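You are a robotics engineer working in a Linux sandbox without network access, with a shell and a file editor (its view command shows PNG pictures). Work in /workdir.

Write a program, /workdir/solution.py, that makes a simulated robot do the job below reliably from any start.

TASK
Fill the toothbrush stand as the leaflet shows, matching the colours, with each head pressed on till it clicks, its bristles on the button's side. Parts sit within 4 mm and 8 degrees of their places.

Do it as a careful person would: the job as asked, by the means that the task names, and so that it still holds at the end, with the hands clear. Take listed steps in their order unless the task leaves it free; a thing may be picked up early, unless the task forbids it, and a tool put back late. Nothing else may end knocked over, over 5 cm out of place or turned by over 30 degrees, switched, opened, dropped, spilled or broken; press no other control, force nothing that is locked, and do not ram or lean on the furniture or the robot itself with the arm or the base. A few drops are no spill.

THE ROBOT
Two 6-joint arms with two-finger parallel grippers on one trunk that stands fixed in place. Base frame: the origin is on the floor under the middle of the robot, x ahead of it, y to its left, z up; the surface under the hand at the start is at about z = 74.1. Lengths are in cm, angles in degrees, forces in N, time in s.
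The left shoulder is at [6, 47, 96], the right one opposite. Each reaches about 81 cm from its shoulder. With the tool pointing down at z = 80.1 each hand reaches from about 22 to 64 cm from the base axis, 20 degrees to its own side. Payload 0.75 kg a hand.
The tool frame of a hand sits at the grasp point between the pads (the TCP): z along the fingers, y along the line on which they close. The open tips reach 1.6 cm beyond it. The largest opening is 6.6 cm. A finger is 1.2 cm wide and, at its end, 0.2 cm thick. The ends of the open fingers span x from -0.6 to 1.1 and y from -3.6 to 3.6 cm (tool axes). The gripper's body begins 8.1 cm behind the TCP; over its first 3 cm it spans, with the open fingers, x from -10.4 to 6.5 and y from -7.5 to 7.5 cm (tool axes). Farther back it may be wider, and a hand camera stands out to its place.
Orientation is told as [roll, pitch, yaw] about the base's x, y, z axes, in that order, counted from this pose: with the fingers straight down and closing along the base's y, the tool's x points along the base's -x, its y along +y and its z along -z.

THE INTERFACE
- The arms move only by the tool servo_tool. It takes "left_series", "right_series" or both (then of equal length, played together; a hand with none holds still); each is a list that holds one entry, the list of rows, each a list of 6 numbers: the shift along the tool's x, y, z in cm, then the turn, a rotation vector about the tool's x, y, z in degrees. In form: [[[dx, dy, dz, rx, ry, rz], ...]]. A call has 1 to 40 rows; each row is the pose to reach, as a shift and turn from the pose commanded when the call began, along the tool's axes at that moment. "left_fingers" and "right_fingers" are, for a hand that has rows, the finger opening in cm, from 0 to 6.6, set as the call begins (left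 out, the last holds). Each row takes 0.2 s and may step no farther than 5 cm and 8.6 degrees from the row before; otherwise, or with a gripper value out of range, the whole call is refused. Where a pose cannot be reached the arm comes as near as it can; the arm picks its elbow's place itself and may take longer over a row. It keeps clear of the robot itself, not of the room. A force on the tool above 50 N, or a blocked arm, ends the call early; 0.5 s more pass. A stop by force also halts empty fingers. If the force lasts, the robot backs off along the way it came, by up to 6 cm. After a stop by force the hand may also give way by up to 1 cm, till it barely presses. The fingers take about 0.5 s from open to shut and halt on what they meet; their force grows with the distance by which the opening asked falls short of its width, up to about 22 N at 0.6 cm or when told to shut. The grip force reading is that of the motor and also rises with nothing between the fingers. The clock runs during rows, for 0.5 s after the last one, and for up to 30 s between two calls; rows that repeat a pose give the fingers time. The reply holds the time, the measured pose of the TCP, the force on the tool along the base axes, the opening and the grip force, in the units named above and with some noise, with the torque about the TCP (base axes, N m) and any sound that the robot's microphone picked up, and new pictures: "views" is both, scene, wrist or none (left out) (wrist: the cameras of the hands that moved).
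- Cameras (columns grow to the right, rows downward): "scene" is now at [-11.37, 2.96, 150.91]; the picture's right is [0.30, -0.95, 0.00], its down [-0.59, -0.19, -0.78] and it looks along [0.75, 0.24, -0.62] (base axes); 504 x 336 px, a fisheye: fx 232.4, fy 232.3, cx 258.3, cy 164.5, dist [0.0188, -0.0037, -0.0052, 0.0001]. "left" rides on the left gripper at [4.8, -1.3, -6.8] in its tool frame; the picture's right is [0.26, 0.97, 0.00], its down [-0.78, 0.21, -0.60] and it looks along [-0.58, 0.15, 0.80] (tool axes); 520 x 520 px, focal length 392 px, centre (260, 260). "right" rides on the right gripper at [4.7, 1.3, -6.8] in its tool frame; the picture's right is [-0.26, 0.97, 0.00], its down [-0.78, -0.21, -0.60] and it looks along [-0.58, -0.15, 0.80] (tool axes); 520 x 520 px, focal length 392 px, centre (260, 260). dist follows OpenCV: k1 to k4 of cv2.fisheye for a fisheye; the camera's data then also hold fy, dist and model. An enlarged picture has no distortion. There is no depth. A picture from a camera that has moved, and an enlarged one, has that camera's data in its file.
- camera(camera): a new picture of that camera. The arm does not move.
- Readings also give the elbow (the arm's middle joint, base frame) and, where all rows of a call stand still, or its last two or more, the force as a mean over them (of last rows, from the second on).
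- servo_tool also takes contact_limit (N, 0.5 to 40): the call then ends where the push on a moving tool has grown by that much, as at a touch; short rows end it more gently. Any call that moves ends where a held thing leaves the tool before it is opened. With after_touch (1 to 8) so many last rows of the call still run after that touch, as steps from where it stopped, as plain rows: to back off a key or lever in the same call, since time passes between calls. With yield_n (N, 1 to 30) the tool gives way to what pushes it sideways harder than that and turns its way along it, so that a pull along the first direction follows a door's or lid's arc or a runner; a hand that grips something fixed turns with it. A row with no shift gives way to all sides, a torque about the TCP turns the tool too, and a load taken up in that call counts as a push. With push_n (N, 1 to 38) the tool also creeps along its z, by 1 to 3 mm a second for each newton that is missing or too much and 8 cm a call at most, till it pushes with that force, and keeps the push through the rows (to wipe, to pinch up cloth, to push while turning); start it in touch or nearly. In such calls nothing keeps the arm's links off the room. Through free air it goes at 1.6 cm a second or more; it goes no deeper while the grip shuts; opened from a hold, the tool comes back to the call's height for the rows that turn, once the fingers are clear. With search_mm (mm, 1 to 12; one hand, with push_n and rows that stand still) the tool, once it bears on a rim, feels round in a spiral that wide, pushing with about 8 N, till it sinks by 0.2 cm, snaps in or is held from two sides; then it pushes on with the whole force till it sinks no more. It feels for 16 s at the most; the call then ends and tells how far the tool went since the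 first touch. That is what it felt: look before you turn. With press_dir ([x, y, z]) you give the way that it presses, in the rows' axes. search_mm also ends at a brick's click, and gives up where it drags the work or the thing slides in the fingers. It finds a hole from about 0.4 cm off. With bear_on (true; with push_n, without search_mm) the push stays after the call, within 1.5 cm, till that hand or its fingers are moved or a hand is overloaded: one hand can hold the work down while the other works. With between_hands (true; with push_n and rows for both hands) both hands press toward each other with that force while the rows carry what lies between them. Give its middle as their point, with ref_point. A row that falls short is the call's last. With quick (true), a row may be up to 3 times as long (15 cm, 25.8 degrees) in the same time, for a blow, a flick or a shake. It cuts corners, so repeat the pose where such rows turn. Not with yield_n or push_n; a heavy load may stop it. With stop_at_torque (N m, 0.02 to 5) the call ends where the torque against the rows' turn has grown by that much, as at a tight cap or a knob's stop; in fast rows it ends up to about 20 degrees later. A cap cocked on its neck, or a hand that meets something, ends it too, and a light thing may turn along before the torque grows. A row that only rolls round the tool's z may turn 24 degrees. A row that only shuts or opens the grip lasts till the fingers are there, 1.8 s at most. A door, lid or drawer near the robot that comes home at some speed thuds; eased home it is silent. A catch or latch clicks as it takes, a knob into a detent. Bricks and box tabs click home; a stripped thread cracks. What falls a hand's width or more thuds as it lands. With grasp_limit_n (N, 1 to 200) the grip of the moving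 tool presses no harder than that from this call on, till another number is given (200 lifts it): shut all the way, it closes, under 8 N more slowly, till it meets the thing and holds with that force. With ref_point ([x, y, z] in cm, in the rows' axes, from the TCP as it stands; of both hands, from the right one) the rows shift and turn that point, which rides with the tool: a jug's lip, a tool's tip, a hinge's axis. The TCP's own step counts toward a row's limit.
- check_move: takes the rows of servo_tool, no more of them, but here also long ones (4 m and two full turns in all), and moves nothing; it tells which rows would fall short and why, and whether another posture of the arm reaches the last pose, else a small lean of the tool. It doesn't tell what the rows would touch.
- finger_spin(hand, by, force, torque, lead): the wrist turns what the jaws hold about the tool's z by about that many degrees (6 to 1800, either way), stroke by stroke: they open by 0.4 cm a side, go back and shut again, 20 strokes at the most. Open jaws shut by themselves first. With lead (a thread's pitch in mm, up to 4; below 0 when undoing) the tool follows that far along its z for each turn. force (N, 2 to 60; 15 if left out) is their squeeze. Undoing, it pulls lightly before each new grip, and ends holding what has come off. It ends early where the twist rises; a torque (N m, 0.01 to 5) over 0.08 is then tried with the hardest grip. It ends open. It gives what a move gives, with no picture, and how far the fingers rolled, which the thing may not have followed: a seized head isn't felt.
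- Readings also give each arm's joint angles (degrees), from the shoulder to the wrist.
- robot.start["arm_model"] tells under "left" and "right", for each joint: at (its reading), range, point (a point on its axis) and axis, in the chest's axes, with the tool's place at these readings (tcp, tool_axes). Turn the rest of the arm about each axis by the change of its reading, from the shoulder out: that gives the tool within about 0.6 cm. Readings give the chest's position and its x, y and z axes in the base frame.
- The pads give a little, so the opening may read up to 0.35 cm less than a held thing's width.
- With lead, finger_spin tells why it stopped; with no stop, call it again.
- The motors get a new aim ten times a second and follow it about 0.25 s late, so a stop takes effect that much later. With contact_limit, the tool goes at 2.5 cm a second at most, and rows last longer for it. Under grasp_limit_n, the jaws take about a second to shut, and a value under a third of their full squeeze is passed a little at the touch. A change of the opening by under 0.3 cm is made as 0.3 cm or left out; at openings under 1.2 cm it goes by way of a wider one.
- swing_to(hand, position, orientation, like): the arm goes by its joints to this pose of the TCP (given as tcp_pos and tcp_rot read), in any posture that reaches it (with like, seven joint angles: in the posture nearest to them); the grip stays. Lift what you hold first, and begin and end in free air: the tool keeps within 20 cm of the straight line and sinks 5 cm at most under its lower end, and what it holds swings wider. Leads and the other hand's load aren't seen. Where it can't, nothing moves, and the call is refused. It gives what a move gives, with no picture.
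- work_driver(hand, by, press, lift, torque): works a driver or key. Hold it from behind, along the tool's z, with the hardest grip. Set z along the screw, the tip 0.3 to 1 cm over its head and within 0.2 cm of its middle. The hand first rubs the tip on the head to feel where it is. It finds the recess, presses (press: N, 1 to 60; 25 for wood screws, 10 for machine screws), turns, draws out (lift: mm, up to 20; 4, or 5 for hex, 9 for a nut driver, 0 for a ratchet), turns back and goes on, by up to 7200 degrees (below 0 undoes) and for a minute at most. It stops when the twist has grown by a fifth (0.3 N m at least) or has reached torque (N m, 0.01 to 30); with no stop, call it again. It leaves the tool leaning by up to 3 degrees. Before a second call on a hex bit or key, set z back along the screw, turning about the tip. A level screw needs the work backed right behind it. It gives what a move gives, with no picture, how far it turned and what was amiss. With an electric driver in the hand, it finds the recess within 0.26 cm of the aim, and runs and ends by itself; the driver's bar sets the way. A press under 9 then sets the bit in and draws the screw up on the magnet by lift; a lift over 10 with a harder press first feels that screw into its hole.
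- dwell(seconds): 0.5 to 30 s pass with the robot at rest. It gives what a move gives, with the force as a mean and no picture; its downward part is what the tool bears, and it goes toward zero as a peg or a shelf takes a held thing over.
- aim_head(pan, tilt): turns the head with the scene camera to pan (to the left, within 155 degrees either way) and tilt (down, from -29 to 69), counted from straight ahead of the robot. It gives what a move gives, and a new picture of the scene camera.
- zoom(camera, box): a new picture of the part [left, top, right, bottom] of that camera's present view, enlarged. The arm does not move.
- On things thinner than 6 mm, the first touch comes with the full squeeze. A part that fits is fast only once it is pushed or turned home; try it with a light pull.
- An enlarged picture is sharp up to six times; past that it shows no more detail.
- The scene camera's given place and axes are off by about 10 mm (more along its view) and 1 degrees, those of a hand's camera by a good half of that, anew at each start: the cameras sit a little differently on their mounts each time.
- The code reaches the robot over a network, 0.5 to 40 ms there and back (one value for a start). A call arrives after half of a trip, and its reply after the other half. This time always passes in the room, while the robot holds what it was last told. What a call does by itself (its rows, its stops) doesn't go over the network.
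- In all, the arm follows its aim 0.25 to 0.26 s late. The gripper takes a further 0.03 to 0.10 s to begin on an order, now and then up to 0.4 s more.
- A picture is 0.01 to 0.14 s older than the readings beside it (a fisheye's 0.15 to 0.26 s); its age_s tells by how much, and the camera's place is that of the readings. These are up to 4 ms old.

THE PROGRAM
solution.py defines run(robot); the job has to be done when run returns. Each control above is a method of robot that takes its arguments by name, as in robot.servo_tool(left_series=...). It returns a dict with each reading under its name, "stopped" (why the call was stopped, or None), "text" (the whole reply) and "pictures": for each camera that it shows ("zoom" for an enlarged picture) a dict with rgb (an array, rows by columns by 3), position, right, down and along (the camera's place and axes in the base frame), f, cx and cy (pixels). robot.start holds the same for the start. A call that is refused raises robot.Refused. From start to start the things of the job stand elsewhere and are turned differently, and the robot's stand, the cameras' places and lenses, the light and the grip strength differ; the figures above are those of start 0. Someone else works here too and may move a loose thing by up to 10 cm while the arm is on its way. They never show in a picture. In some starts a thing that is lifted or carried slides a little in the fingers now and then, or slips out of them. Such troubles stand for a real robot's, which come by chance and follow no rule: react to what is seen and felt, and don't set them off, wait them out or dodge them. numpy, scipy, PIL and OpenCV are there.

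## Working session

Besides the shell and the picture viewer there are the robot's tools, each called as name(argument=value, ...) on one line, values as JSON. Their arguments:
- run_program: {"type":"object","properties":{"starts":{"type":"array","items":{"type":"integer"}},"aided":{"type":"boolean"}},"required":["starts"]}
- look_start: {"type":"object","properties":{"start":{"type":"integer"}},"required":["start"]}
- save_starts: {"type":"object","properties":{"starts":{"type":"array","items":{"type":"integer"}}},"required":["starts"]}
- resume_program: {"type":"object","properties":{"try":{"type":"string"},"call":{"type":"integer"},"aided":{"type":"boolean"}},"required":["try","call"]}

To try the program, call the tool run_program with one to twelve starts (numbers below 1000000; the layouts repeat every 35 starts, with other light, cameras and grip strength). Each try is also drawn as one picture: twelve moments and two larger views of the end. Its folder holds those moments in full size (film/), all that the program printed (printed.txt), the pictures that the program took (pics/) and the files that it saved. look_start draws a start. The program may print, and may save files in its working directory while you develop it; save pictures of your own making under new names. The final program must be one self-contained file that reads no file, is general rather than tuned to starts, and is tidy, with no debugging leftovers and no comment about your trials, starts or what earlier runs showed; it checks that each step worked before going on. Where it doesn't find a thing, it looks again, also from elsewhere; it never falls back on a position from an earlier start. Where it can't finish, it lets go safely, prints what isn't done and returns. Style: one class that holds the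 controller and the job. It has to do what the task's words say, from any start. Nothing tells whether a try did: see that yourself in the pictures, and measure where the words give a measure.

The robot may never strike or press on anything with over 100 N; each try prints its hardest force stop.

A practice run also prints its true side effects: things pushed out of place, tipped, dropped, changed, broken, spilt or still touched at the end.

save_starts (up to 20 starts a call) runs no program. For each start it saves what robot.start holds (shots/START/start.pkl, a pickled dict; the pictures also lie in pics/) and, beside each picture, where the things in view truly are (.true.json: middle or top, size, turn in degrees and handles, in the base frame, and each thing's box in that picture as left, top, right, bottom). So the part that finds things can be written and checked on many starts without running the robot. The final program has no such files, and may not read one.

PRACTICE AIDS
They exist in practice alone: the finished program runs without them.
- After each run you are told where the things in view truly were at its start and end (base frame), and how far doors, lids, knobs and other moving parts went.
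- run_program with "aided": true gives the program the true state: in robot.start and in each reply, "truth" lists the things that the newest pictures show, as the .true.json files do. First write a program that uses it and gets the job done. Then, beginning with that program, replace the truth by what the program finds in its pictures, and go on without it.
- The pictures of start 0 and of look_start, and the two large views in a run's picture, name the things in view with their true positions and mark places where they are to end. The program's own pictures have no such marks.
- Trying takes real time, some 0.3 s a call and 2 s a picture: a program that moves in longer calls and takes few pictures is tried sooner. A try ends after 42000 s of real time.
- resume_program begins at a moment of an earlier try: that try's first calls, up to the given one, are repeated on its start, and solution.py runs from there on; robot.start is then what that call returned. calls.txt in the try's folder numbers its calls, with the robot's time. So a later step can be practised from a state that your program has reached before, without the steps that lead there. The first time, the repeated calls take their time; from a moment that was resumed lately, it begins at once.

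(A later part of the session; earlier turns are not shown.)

run_program(starts=[1,2,4,5,6,9,10,11,12,13], aided=true)

```text
start 1: the program ran to its end; ended at 1460 s after 898 calls; force stops 0; side effects: ts head1 is still touched; picture: runs/018_start1/film.png
truly, at the start (base frame, cm): blue toothbrush handle middle [48.7, -34.5, 81.5], turned -97.0 degrees; blue marker ring middle [37.5, -20.9, 74.3], turned -29.0 degrees; brush head cover middle [60.1, 9.7, 77.9], turned 122.0 degrees; pink toothbrush handle middle [53.1, 3.4, 81.5], turned -97.0 degrees; pink marker ring middle [35.4, -4.6, 74.3], turned 125.0 degrees; brush head cover middle [27.7, -33.7, 77.9], turned 36.0 degrees; green toothbrush handle middle [49.3, -29.3, 81.5], turned -97.0 degrees; green marker ring middle [38.4, 0.6, 74.3], turned 74.0 degrees; brush head cover middle [31.7, 16.1, 77.9], turned 32.0 degrees; yellow toothbrush handle middle [53.7, 8.5, 81.5], turned -97.0 degrees; yellow marker ring middle [34.1, -11.0, 74.3], turned 95.0 degrees; brush head cover middle [26.3, -27.3, 74.4], turned 85.0 degrees; mint toothpaste tube middle [41.5, 23.3, 80.4], turned 115.0 degrees; dental floss dispenser middle [27.9, -14.8, 75.5], turned 113.0 degrees; sand timer middle [30.0, -1.2, 77.1], turned 7.0 degrees; tooth mug middle [45.5, -41.6, 77.7], turned 9.0 degrees
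truly, at the end (base frame, cm): blue toothbrush handle middle [31.2, -8.1, 76.5], turned -139.0 degrees; blue marker ring middle [34.0, -12.3, 77.8], turned -50.0 degrees; brush head cover middle [60.1, 9.7, 77.9], turned 122.0 degrees; pink toothbrush handle middle [45.0, -9.0, 82.0], turned -97.0 degrees; pink marker ring middle [45.0, -9.0, 87.1], turned 118.0 degrees; brush head cover middle [27.7, -33.7, 77.9], turned 36.0 degrees; green toothbrush handle middle [44.3, -15.4, 82.0], turned -95.0 degrees; green marker ring middle [44.4, -15.4, 87.1], turned 89.0 degrees; brush head cover middle [31.7, 16.1, 77.9], turned 32.0 degrees; yellow toothbrush handle middle [43.5, -21.9, 82.0], turned -96.0 degrees; yellow marker ring middle [43.5, -21.8, 87.1], turned 165.0 degrees; brush head cover middle [26.3, -27.3, 74.4], turned 85.0 degrees; mint toothpaste tube middle [51.8, -3.2, 80.9], turned -94.0 degrees; dental floss dispenser middle [51.0, -9.6, 76.8], turned 110.0 degrees; sand timer middle [50.2, -16.2, 78.5], turned -14.0 degrees; tooth mug middle [49.6, -22.6, 78.2], turned -56.0 degrees
Trying again: the blue ring is not where it was.
Trying again: the head does not sit right.
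Trying again: the head does not go into its place.
rm, np.array(path + [here])))
           ~~~~~~~~~~^^^^^^^^^^^^^^^^^^^^^^^^^^^^^^^^^^^^^^^^^^^^^^^^^^^^
  File "solution.py", line 700, in drive
    raise RuntimeError(f"the {arm.name} arm stopped early ({reply['stopped'] or 'out of reach'})")
RuntimeError: the left arm stopped early (out of reach)

start 2: the program ran to its end; ended at 1775 s after 1083 calls; force stops 0; side effects: ts head0 is still touched; ts ring1 does not stay where it was left; ts handle1 does not stay where it was left; picture: runs/018_start2/film.png
truly, at the start (base frame, cm): blue toothbrush handle middle [54.7, -28.5, 82.2], turned -82.0 degrees; blue marker ring middle [36.3, -1.4, 75.0], turned 151.0 degrees; brush head cover middle [58.8, -7.1, 78.7], turned 98.0 degrees; pink toothbrush handle middle [49.6, 9.5, 82.2], turned -82.0 degrees; pink marker ring middle [41.8, -21.2, 75.0], turned 90.0 degrees; brush head cover middle [33.7, -33.1, 78.7], turned -3.0 degrees; green toothbrush handle middle [54.0, -23.3, 82.2], turned -82.0 degrees; green marker ring middle [47.3, -24.0, 75.0], turned 87.0 degrees; brush head cover middle [31.4, -14.0, 78.7], turned -24.0 degrees; yellow toothbrush handle middle [48.9, 14.7, 82.2], turned -82.0 degrees; yellow marker ring middle [37.7, -16.8, 75.0], turned -14.0 degrees; brush head cover middle [32.1, -21.9, 78.7], turned 163.0 degrees; mint toothpaste tube middle [50.1, 28.2, 81.2], turned -47.0 degrees; dental floss dispenser middle [66.2, -30.6, 76.2], turned 114.0 degrees; sand timer middle [56.9, 4.2, 77.8], turned -174.0 degrees; tooth mug middle [37.2, -41.2, 78.0], turned -113.0 degrees
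truly, at the end (base frame, cm): blue toothbrush handle middle [42.8, 1.6, 82.8], turned -79.0 degrees; brush head cover middle [58.8, -7.1, 78.7], turned 98.0 degrees; pink toothbrush handle middle [43.2, -5.8, 82.9], turned -91.0 degrees; brush head cover middle [33.7, -33.1, 78.7], turned -3.0 degrees; green toothbrush handle middle [44.9, -11.6, 82.8], turned -84.0 degrees; brush head cover middle [31.4, -14.0, 78.7], turned -24.0 degrees; yellow toothbrush handle middle [46.1, -18.1, 82.8], turned -80.0 degrees; brush head cover middle [32.1, -21.9, 78.7], turned 163.0 degrees; mint toothpaste tube middle [48.8, 2.6, 81.7], turned 101.0 degrees; dental floss dispenser middle [50.0, -3.9, 77.5], turned 91.0 degrees; sand timer middle [51.0, -10.4, 79.2], turned 120.0 degrees; tooth mug middle [52.2, -17.0, 79.0], turned 115.0 degrees; new brush head middle [58.3, -34.7, 78.1], turned -36.0 degrees; toothbrush stand middle [47.4, -7.7, 75.9], turned -80.0 degrees; black work board middle [44.2, -8.3, 74.7], turned -81.0 degrees; toothbrush stand leaflet middle [73.4, 3.8, 86.6], turned -75.0 degrees
Trying again: the tube does not sit right.
Trying again: the tube does not sit right.
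Trying again: the green ring is not where it was.
Trying again: the right arm stopped early (stopped in row 6 (right hand): the arm was blocked; the commanded pose is now the measured one).
Trying again: the head does not go into its place.
~~~~~~^^^^^^^^^^^
  File "solution.py", line 1400, in put
    self.inspect(arm, place)
    ~~~~~~~~~~~~^^^^^^^^^^^^
  File "solution.py", line 1322, in inspect
    raise RuntimeError(f'the {part.name} is not to be made out in the fingers')
RuntimeError: the head is not to be made out in the fingers

start 4: the program ran to its end; ended at 1547 s after 950 calls; force stops 1, the hardest at 50 N; side effects: none; picture: runs/018_start4/film.png
truly, at the start (base frame, cm): blue toothbrush handle middle [48.7, -27.8, 81.7], turned -96.0 degrees; blue marker ring middle [44.7, 13.6, 74.5], turned 30.0 degrees; brush head cover middle [28.2, 5.9, 78.1], turned -5.0 degrees; pink toothbrush handle middle [52.4, 11.0, 81.7], turned -96.0 degrees; pink marker ring middle [36.8, 8.3, 74.5], turned -115.0 degrees; brush head cover middle [57.5, -34.5, 78.1], turned 120.0 degrees; green toothbrush handle middle [49.2, -22.6, 81.7], turned -96.0 degrees; green marker ring middle [35.4, 3.4, 74.5], turned -59.0 degrees; brush head cover middle [67.3, 27.7, 78.1], turned 154.0 degrees; yellow toothbrush handle middle [53.0, 16.3, 81.7], turned -96.0 degrees; yellow marker ring middle [39.5, 1.3, 74.5], turned -113.0 degrees; brush head cover middle [58.1, -6.0, 78.1], turned -125.0 degrees; mint toothpaste tube middle [62.4, 14.6, 79.8], turned -15.0 degrees; dental floss dispenser middle [27.9, -24.5, 75.6], turned -47.0 degrees; sand timer middle [48.8, 26.0, 78.1], turned -24.0 degrees; tooth mug middle [35.5, -39.2, 77.9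], turned -8.0 degrees
truly, at the end (base frame, cm): blue toothbrush handle middle [42.5, 3.0, 82.2], turned -92.0 degrees; blue marker ring middle [42.4, 3.0, 87.4], turned 93.0 degrees; brush head cover middle [47.9, -29.7, 79.0], turned -52.0 degrees; pink toothbrush handle middle [42.4, -3.6, 82.2], turned -96.0 degrees; pink marker ring middle [42.4, -3.7, 87.4], turned -104.0 degrees; brush head cover middle [57.5, -34.5, 78.1], turned 120.0 degrees; green toothbrush handle middle [42.0, -10.3, 82.2], turned -96.0 degrees; green marker ring middle [42.0, -10.2, 87.4], turned -88.0 degrees; brush head cover middle [67.3, 27.7, 78.1], turned 154.0 degrees; yellow toothbrush handle middle [41.8, -16.9, 82.2], turned -92.0 degrees; yellow marker ring middle [41.7, -16.9, 87.4], turned -71.0 degrees; brush head cover middle [58.1, -6.0, 78.1], turned -125.0 degrees; mint toothpaste tube middle [48.6, 2.9, 81.1], turned 80.0 degrees; dental floss dispenser middle [48.4, -3.7, 77.0], turned -22.0 degrees; sand timer middle [48.2, -10.5, 78.6], turned 39.0 degrees; tooth mug middle [48.0, -17.0, 78.4], turned -65.0 degrees
Trying again: the fingers missed the green ring.
Trying again: the head does not go into its place.
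Trying again: the right arm stopped early (stopped in row 4 (right hand): the force on the tool passed its limit at 50 N (the readings are from after the stop); the commanded pose is now the measured one).
                                         ~~~~~~~~~~~^^^^^^^^^^^
  File "solution.py", line 1410, in put
    self.confirm(part)
    ~~~~~~~~~~~~^^^^^^
  File "solution.py", line 1305, in confirm
    raise RuntimeError(f'the {part.name} is not where it was')
RuntimeError: the head is not where it was

start 5: the program ran to its end; ended at 1461 s after 899 calls; force stops 1, the hardest at 53 N; side effects: ts head1 is still touched; picture: runs/018_start5/film.png
truly, at the start (base frame, cm): blue toothbrush handle middle [46.3, -31.3, 82.1], turned -99.0 degrees; blue marker ring middle [34.0, -2.2, 74.9], turned 174.0 degrees; brush head cover middle [28.9, 15.4, 75.1], turned 80.0 degrees; pink toothbrush handle middle [52.7, 7.8, 82.1], turned -99.0 degrees; pink marker ring middle [37.8, -7.2, 74.9], turned 105.0 degrees; brush head cover middle [28.9, -33.9, 79.4], turned -1.0 degrees; green toothbrush handle middle [47.2, -26.0, 82.1], turned -99.0 degrees; green marker ring middle [37.8, -2.3, 74.9], turned -162.0 degrees; brush head cover middle [55.9, 24.8, 79.4], turned 102.0 degrees; yellow toothbrush handle middle [53.5, 13.1, 82.1], turned -99.0 degrees; yellow marker ring middle [33.4, -18.8, 74.9], turned 50.0 degrees; brush head cover middle [55.4, -18.5, 78.6], turned 174.0 degrees; mint toothpaste tube middle [67.5, 14.1, 80.3], turned -55.0 degrees; dental floss dispenser middle [27.2, -8.2, 76.1], turned -162.0 degrees; sand timer middle [68.1, 20.7, 77.8], turned 2.0 degrees; tooth mug middle [42.5, -38.2, 78.3], turned -54.0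 degrees
truly, at the end (base frame, cm): blue toothbrush handle middle [52.6, 10.6, 82.2], turned -102.0 degrees; blue marker ring middle [52.2, 11.9, 87.3], turned 177.0 degrees; brush head cover middle [28.9, 15.4, 75.1], turned 80.0 degrees; pink toothbrush handle middle [44.1, -4.7, 82.7], turned -100.0 degrees; pink marker ring middle [44.1, -4.7, 87.9], turned 65.0 degrees; brush head cover middle [28.9, -33.8, 79.4], turned -1.0 degrees; green toothbrush handle middle [42.9, -11.3, 82.7], turned -97.0 degrees; green marker ring middle [42.9, -11.3, 87.9], turned 161.0 degrees; brush head cover middle [55.9, 24.8, 79.4], turned 102.0 degrees; yellow toothbrush handle middle [41.8, -17.8, 82.7], turned -99.0 degrees; yellow marker ring middle [41.8, -17.9, 87.9], turned 104.0 degrees; brush head cover middle [55.4, -18.5, 78.6], turned 174.0 degrees; mint toothpaste tube middle [51.2, 0.9, 81.6], turned -104.0 degrees; dental floss dispenser middle [50.2, -5.7, 77.5], turned -175.0 degrees; sand timer middle [48.9, -12.4, 79.1], turned -7.0 degrees; tooth mug middle [47.9, -18.9, 78.9], turned -108.0 degrees
Trying again: the yellow ring is not where it was.
Trying again: the head does not go into its place.
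 raise RuntimeError(f"the {arm.name} arm stopped early ({reply['stopped'] or 'out of reach'})")
RuntimeError: the left arm stopped early (stopped in row 19 (left hand): the force on the tool passed its limit at 53 N (the readings are from after the stop); the commanded pose is now the measured one)

start 6: the program ran to its end; ended at 1336 s after 835 calls; force stops 0; side effects: ts head0 is still touched; ts ring2 is still touched; ts ring2 does not stay where it was left; ts head0 does not stay where it was left; ts handle2 does not stay where it was left; picture: runs/018_start6/film.png
truly, at the start (base frame, cm): blue toothbrush handle middle [57.2, -12.3, 82.0], turned -79.0 degrees; blue marker ring middle [35.1, 12.5, 75.4], turned 50.0 degrees; brush head cover middle [59.2, 36.3, 78.7], turned -89.0 degrees; pink toothbrush handle middle [49.3, 27.3, 82.0], turned -79.0 degrees; pink marker ring middle [48.8, -7.1, 75.4], turned -37.0 degrees; brush head cover middle [74.0, -15.5, 78.7], turned -73.0 degrees; green toothbrush handle middle [56.1, -7.0, 82.0], turned -79.0 degrees; green marker ring middle [39.5, 25.5, 75.4], turned 178.0 degrees; brush head cover middle [48.3, 44.1, 79.5], turned -152.0 degrees; yellow toothbrush handle middle [48.2, 32.6, 82.0], turned -79.0 degrees; yellow marker ring middle [38.7, 7.7, 75.4], turned -114.0 degrees; brush head cover middle [34.4, -6.2, 78.7], turned -72.0 degrees; mint toothpaste tube middle [42.4, 39.2, 81.1], turned 105.0 degrees; dental floss dispenser middle [38.5, -23.3, 75.8], turned -83.0 degrees; sand timer middle [29.7, 8.9, 77.9], turned 69.0 degrees; tooth mug middle [50.3, -22.7, 78.5], turned 103.0 degrees
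truly, at the end (base frame, cm): blue toothbrush handle middle [44.8, 17.9, 82.5], turned -80.0 degrees; blue marker ring middle [44.7, 17.9, 87.3], turned 33.0 degrees; brush head cover middle [59.2, 36.3, 78.7], turned -89.0 degrees; pink toothbrush handle middle [45.9, 11.9, 82.5], turned -80.0 degrees; pink marker ring middle [45.9, 11.9, 87.3], turned -118.0 degrees; brush head cover middle [74.0, -15.5, 78.7], turned -73.0 degrees; green toothbrush handle middle [38.8, 7.5, 81.9], turned -71.0 degrees; green marker ring middle [40.5, 6.2, 86.3], turned -102.0 degrees; brush head cover middle [48.3, 44.1, 79.5], turned -152.0 degrees; yellow toothbrush handle middle [48.3, -0.2, 82.5], turned -81.0 degrees; yellow marker ring middle [48.3, -0.2, 87.3], turned -103.0 degrees; brush head cover middle [34.4, -6.2, 78.7], turned -72.0 degrees; mint toothpaste tube middle [50.3, 19.1, 81.5], turned 101.0 degrees; dental floss dispenser middle [51.5, 13.0, 77.7], turned -133.0 degrees; sand timer middle [52.7, 7.0, 79.2], turned 77.0 degrees; tooth mug middle [53.9, 1.0, 79.0], turned 69.0 degrees
Trying again: the floss does not sit right.
Trying again: the head does not go into its place.
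~~~~~~^^^^^^^^^^^
  File "solution.py", line 1400, in put
    self.inspect(arm, place)
    ~~~~~~~~~~~~^^^^^^^^^^^^
  File "solution.py", line 1322, in inspect
    raise RuntimeError(f'the {part.name} is not to be made out in the fingers')
RuntimeError: the head is not to be made out in the fingers

start 9: the program ran to its end; ended at 2104 s after 1373 calls; force stops 1, the hardest at 50 N; side effects: ts handle1 is still touched; picture: runs/018_start9/film.png
truly, at the start (base frame, cm): blue toothbrush handle middle [58.3, -12.9, 81.6], turned -76.0 degrees; brush head cover middle [57.1, 18.9, 78.2], turned 90.0 degrees; pink toothbrush handle middle [48.6, 24.6, 81.6], turned -76.0 degrees; pink marker ring middle [42.3, 24.0, 74.8], turned 77.0 degrees; brush head cover middle [36.2, -18.4, 78.2], turned -38.0 degrees; green toothbrush handle middle [57.0, -7.8, 81.6], turned -76.0 degrees; green marker ring middle [41.6, -8.4, 74.8], turned -99.0 degrees; brush head cover middle [33.3, 32.8, 79.0], turned 134.0 degrees; yellow toothbrush handle middle [47.3, 29.7, 81.6], turned -76.0 degrees; brush head cover middle [30.0, 2.7, 74.8], turned 99.0 degrees; mint toothpaste tube middle [53.6, 41.9, 79.7], turned 95.0 degrees; dental floss dispenser middle [40.5, -29.4, 75.8], turned 5.0 degrees; sand timer middle [24.1, 29.9, 77.4], turned -45.0 degrees; tooth mug middle [60.4, -26.6, 78.0], turned -118.0 degrees; new brush head middle [43.0, -11.4, 77.7], turned -76.0 degrees; new brush head middle [44.3, -16.5, 77.7], turned -76.0 degrees
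truly, at the end (base frame, cm): blue toothbrush handle middle [42.4, 18.7, 82.1], turned -79.0 degrees; blue marker ring middle [42.4, 18.8, 87.0], turned 101.0 degrees; brush head cover middle [57.1, 18.9, 78.2], turned 90.0 degrees; pink toothbrush handle middle [37.3, -2.2, 81.6], turned -62.0 degrees; pink marker ring middle [36.5, -3.3, 86.4], turned -77.0 degrees; brush head cover middle [36.2, -18.4, 78.2], turned -38.0 degrees; green toothbrush handle middle [45.0, 6.5, 82.1], turned -77.0 degrees; green marker ring middle [45.0, 6.5, 87.0], turned -122.0 degrees; brush head cover middle [32.4, 36.1, 79.0], turned 132.0 degrees; yellow toothbrush handle middle [46.4, 0.3, 82.1], turned -79.0 degrees; yellow marker ring middle [46.3, 0.3, 87.0], turned 175.0 degrees; brush head cover middle [29.4, 2.9, 74.8], turned 102.0 degrees; mint toothpaste tube middle [48.1, 19.9, 81.1], turned 97.0 degrees; dental floss dispenser middle [49.5, 13.7, 77.2], turned 45.0 degrees; sand timer middle [50.7, 7.6, 78.7], turned 24.0 degrees; tooth mug middle [52.0, 1.6, 78.5], turned -117.0 degrees
Trying again: the left arm stopped early (stopped in row 6 (left hand): the force on the tool passed its limit at 50 N (the readings are from after the stop); the commanded pose is now the measured one).
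Trying again: the head does not go into its place.
Trying again: the head does not go into its place.
Trying again: the head does not go into its place.
Trying again: the head does not go into its place.
^^^^^^^^^^^^^^^^^^^^^^
  File "solution.py", line 700, in drive
    raise RuntimeError(f"the {arm.name} arm stopped early ({reply['stopped'] or 'out of reach'})")
RuntimeError: the left arm stopped early (stopped in row 8 (left hand): the arm was blocked; the commanded pose is now the measured one)

start 10: the program ran to its end; ended at 1946 s after 1153 calls; force stops 0; side effects: ts cover3 is still touched; picture: runs/018_start10/film.png
truly, at the start (base frame, cm): blue toothbrush handle middle [48.6, -26.7, 82.6], turned -93.0 degrees; blue marker ring middle [34.8, 1.9, 75.7], turned -8.0 degrees; brush head cover middle [50.4, 33.4, 80.0], turned 136.0 degrees; pink toothbrush handle middle [50.9, 13.5, 82.6], turned -93.0 degrees; pink marker ring middle [34.5, -6.5, 75.7], turned 18.0 degrees; brush head cover middle [51.5, -34.9, 80.0], turned 147.0 degrees; green toothbrush handle middle [48.9, -21.3, 82.6], turned -93.0 degrees; green marker ring middle [43.9, 17.0, 75.7], turned 130.0 degrees; brush head cover middle [28.6, 10.8, 79.2], turned -66.0 degrees; yellow toothbrush handle middle [51.2, 19.0, 82.6], turned -93.0 degrees; yellow marker ring middle [39.6, -19.2, 75.7], turned -149.0 degrees; brush head cover middle [58.2, -32.1, 79.2], turned -76.0 degrees; mint toothpaste tube middle [44.1, 33.2, 81.6], turned 152.0 degrees; dental floss dispenser middle [55.8, -21.7, 76.8], turned 179.0 degrees; sand timer middle [57.6, 12.9, 78.4], turned -14.0 degrees; tooth mug middle [27.6, -30.8, 78.1], turned 145.0 degrees
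truly, at the end (base frame, cm): blue toothbrush handle middle [44.1, 6.1, 83.1], turned -92.0 degrees; brush head cover middle [50.4, 33.3, 80.0], turned 136.0 degrees; pink toothbrush handle middle [43.9, -0.3, 83.1], turned -93.0 degrees; green toothbrush handle middle [43.5, -6.6, 83.1], turned -96.0 degrees; brush head cover middle [28.6, 10.8, 79.2], turned -66.0 degrees; yellow toothbrush handle middle [43.1, -13.0, 83.1], turned -93.0 degrees; brush head cover middle [35.8, 3.5, 82.7], turned -29.0 degrees; mint toothpaste tube middle [50.1, 5.8, 82.1], turned 90.0 degrees; black work board middle [43.2, -3.5, 75.4], turned -93.0 degrees; toothbrush stand middle [46.6, -3.7, 76.6], turned -93.0 degrees; toothbrush stand leaflet middle [75.6, -5.6, 86.8], turned -110.0 degrees
Trying again: the head does not go into its place.
Trying again: the cover is not where it was.
Trying again: the cover is not where it was.
Trying again: the cover is not where it was.
Trying again: the cover is not where it was.
Trying again: the cover is not where it was.
Trying again: the cover is not where it was.
Trying again: the cover is not to be made out in the fingers.
~~~~~^^^^^^^^^^^
  File "solution.py", line 1400, in put
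    self.inspect(arm, place)
    ~~~~~~~~~~~~^^^^^^^^^^^^
  File "solution.py", line 1322, in inspect
    raise RuntimeError(f'the {part.name} is not to be made out in the fingers')
RuntimeError: the cover is not to be made out in the fingers

start 11: the program ran to its end; ended at 4096 s after 2543 calls; force stops 0; side effects: none; picture: runs/018_start11/film.png
truly, at the start (base frame, cm): blue toothbrush handle middle [57.6, -11.5, 80.9], turned -76.0 degrees; brush head cover middle [33.4, 39.7, 78.5], turned -133.0 degrees; pink toothbrush handle middle [47.7, 26.8, 80.9], turned -76.0 degrees; pink marker ring middle [42.0, -5.7, 74.4], turned 114.0 degrees; brush head cover middle [66.8, -13.6, 74.4], turned 103.0 degrees; green toothbrush handle middle [56.2, -6.3, 80.9], turned -76.0 degrees; green marker ring middle [51.2, -11.0, 74.4], turned -112.0 degrees; brush head cover middle [28.9, 9.9, 77.6], turned 131.0 degrees; yellow toothbrush handle middle [46.4, 31.9, 80.9], turned -76.0 degrees; yellow marker ring middle [48.6, -8.2, 74.4], turned 19.0 degrees; brush head cover middle [30.8, -1.2, 77.6], turned -65.0 degrees; mint toothpaste tube middle [23.6, 33.0, 79.1], turned -94.0 degrees; dental floss dispenser middle [43.7, -24.5, 76.2], turned -126.0 degrees; sand timer middle [44.0, 35.9, 77.7], turned -9.0 degrees; tooth mug middle [54.2, -26.0, 77.5], turned -121.0 degrees; new brush head middle [42.6, -9.8, 77.2], turned -76.0 degrees
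truly, at the end (base frame, cm): blue toothbrush handle middle [43.5, 19.1, 81.3], turned -73.0 degrees; blue marker ring middle [43.5, 19.1, 86.0], turned 21.0 degrees; brush head cover middle [33.4, 39.8, 78.5], turned -133.0 degrees; pink toothbrush handle middle [44.3, 13.8, 81.4], turned -85.0 degrees; pink marker ring middle [43.5, 14.2, 86.1], turned 89.0 degrees; brush head cover middle [66.8, -13.6, 74.4], turned 103.0 degrees; green toothbrush handle middle [47.4, 12.4, 77.8], turned -2.0 degrees; green marker ring middle [47.3, 7.3, 77.7], turned 58.0 degrees; brush head cover middle [28.9, 9.9, 77.6], turned 131.0 degrees; yellow toothbrush handle middle [48.4, 2.1, 81.3], turned -84.0 degrees; yellow marker ring middle [48.5, 2.1, 86.0], turned -31.0 degrees; brush head cover middle [30.8, -1.2, 77.6], turned -65.0 degrees; mint toothpaste tube middle [48.6, 20.7, 80.4], turned 116.0 degrees; dental floss dispenser middle [50.5, 14.9, 76.8], turned 73.0 degrees; sand timer middle [52.1, 9.2, 78.2], turned 9.0 degrees; tooth mug middle [53.8, 3.6, 78.0], turned -88.0 degrees
Trying again: the left arm stopped early (stopped in row 16 (left hand): the held thing left the tool; the commanded pose is now the measured one).
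Trying again: the head does not go into its place.
Trying again: the head does not go into its place.
Trying again: the head does not go into its place.
Trying again: the head does not go into its place.
Trying again: the head does not go into its place.
Trying again: the head does not go into its place.
Trying again: the head does not go into its place.
Trying again: the head does not go into its place.
Trying again: the head does not go into its place.
Trying again: the head does not go into its place.
^^^^^^^^^^^^
  File "solution.py", line 700, in drive
    raise RuntimeError(f"the {arm.name} arm stopped early ({reply['stopped'] or 'out of reach'})")
RuntimeError: the left arm stopped early (stopped in row 22 (left hand): the held thing left the tool; the commanded pose is now the measured one)

start 12: the program ran to its end; ended at 1612 s after 1009 calls; force stops 1, the hardest at 50 N; side effects: ts ring0 is still touched; ts head0 is still touched; picture: runs/018_start12/film.png
truly, at the start (base frame, cm): blue toothbrush handle middle [51.4, -24.7, 83.1], turned -89.0 degrees; blue marker ring middle [34.3, -0.1, 75.8], turned 101.0 degrees; brush head cover middle [28.9, 13.8, 79.5], turned -4.0 degrees; pink toothbrush handle middle [50.9, 14.4, 83.1], turned -89.0 degrees; pink marker ring middle [37.3, -6.0, 75.8], turned -89.0 degrees; brush head cover middle [63.7, -29.5, 79.5], turned 115.0 degrees; green toothbrush handle middle [51.3, -19.4, 83.1], turned -89.0 degrees; green marker ring middle [37.9, 5.5, 75.8], turned -62.0 degrees; brush head cover middle [36.4, 33.2, 80.4], turned 117.0 degrees; yellow toothbrush handle middle [50.8, 19.7, 83.1], turned -89.0 degrees; yellow marker ring middle [38.7, -11.5, 75.8], turned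 -99.0 degrees; brush head cover middle [36.5, -38.6, 80.4], turned -174.0 degrees; mint toothpaste tube middle [57.7, 15.2, 81.2], turned -161.0 degrees; dental floss dispenser middle [28.9, -0.8, 77.0], turned 109.0 degrees; sand timer middle [64.8, 23.2, 78.7], turned 22.0 degrees; tooth mug middle [58.5, -21.9, 78.4], turned -30.0 degrees
truly, at the end (base frame, cm): blue toothbrush handle middle [37.4, -9.4, 82.8], turned -123.0 degrees; blue marker ring middle [39.0, -11.3, 87.5], turned 78.0 degrees; brush head cover middle [28.9, 13.8, 79.5], turned -4.0 degrees; pink toothbrush handle middle [44.5, 0.8, 83.6], turned -90.0 degrees; pink marker ring middle [44.5, 0.8, 88.9], turned -71.0 degrees; brush head cover middle [63.7, -29.5, 79.5], turned 115.0 degrees; green toothbrush handle middle [31.6, -2.2, 77.2], turned -127.0 degrees; green marker ring middle [36.8, -2.1, 77.9], turned -101.0 degrees; brush head cover middle [36.4, 33.2, 80.4], turned 117.0 degrees; yellow toothbrush handle middle [44.8, -12.6, 83.6], turned -89.0 degrees; yellow marker ring middle [44.9, -12.6, 88.9], turned -101.0 degrees; brush head cover middle [36.4, -38.6, 80.4], turned -174.0 degrees; mint toothpaste tube middle [50.7, 7.4, 82.6], turned -90.0 degrees; dental floss dispenser middle [50.7, 0.7, 78.4], turned 121.0 degrees; sand timer middle [50.7, -5.8, 80.1], turned 10.0 degrees; tooth mug middle [50.9, -12.7, 79.8], turned -69.0 degrees
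Trying again: the head is not where it was.
Trying again: the head does not sit right.
Trying again: the head does not go into its place.
 raise RuntimeError(f"the {arm.name} arm stopped early ({reply['stopped'] or 'out of reach'})")
RuntimeError: the left arm stopped early (stopped in row 11 (left hand): the force on the tool passed its limit at 50 N (the readings are from after the stop); the commanded pose is now the measured one)

start 13: the program ran to its end; ended at 1950 s after 1242 calls; force stops 0; side effects: none; picture: runs/018_start13/film.png
truly, at the start (base frame, cm): blue toothbrush handle middle [50.0, -26.1, 81.8], turned -91.0 degrees; blue marker ring middle [47.2, 14.6, 75.0], turned -89.0 degrees; brush head cover middle [28.3, 14.1, 78.4], turned 110.0 degrees; pink toothbrush handle middle [50.7, 12.6, 81.8], turned -91.0 degrees; pink marker ring middle [36.8, -7.2, 75.0], turned -91.0 degrees; brush head cover middle [34.6, -36.1, 79.3], turned -19.0 degrees; green toothbrush handle middle [50.1, -20.9, 81.8], turned -91.0 degrees; green marker ring middle [33.6, 3.1, 75.0], turned -27.0 degrees; brush head cover middle [27.7, -3.5, 78.4], turned 137.0 degrees; yellow toothbrush handle middle [50.8, 17.9, 81.8], turned -91.0 degrees; yellow marker ring middle [40.5, -21.9, 75.0], turned -106.0 degrees; brush head cover middle [30.7, -14.6, 78.4], turned -62.0 degrees; mint toothpaste tube middle [40.4, 23.3, 80.8], turned -45.0 degrees; dental floss dispenser middle [28.9, -26.5, 76.0], turned 124.0 degrees; sand timer middle [50.0, 34.2, 77.6], turned 175.0 degrees; tooth mug middle [56.1, -35.2, 77.8], turned 48.0 degrees
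truly, at the end (base frame, cm): blue toothbrush handle middle [44.4, 5.4, 82.3], turned -92.0 degrees; blue marker ring middle [44.4, 5.4, 87.3], turned -52.0 degrees; brush head cover middle [44.3, -0.9, 90.2], turned 48.0 degrees; pink toothbrush handle middle [44.3, -0.8, 82.3], turned -91.0 degrees; brush head cover middle [44.0, -13.5, 90.2], turned 13.0 degrees; green toothbrush handle middle [44.2, -7.1, 82.3], turned -95.0 degrees; green marker ring middle [44.2, -7.1, 87.3], turned -70.0 degrees; brush head cover middle [44.5, 5.4, 90.2], turned 142.0 degrees; yellow toothbrush handle middle [44.0, -13.5, 82.3], turned -91.0 degrees; yellow marker ring middle [44.0, -13.4, 87.3], turned 178.0 degrees; brush head cover middle [44.2, -7.2, 90.2], turned -44.0 degrees; mint toothpaste tube middle [50.1, 5.4, 81.3], turned -89.0 degrees; dental floss dispenser middle [50.1, -1.0, 77.4], turned 77.0 degrees; sand timer middle [50.0, -7.4, 79.0], turned -111.0 degrees; tooth mug middle [49.7, -13.6, 78.7], turned 12.0 degrees; new brush head middle [44.3, 5.4, 91.1], turned -97.0 degrees
Trying again: the head does not go into its place.
```

```bash
cd /workdir && ls && wc -l src/* && df -h . | tail -1 && ls runs
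```

```text
data
exp
main.py
make.sh
pics
runs
shots
solution.py
src
start0
tools
  199 src/a_geometry.py
  137 src/b_shapes.py
  281 src/c_vision.py
  203 src/d_motion.py
  214 src/e_look.py
  118 src/f_find.py
  126 src/g_plan.py
  141 src/h_handle.py
  101 src/i_job.py
   77 src/z_dev.py
    2 src/zz_full.py
   14 src/zz_press.py
 1613 total
/dev/vda        252G  4.6G   77G   6% /
015_start0
015_start3
016_start3
017_start3
018_start1
018_start10
018_start11
018_start12
018_start13
018_start2
018_start4
018_start5
018_start6
018_start9
```

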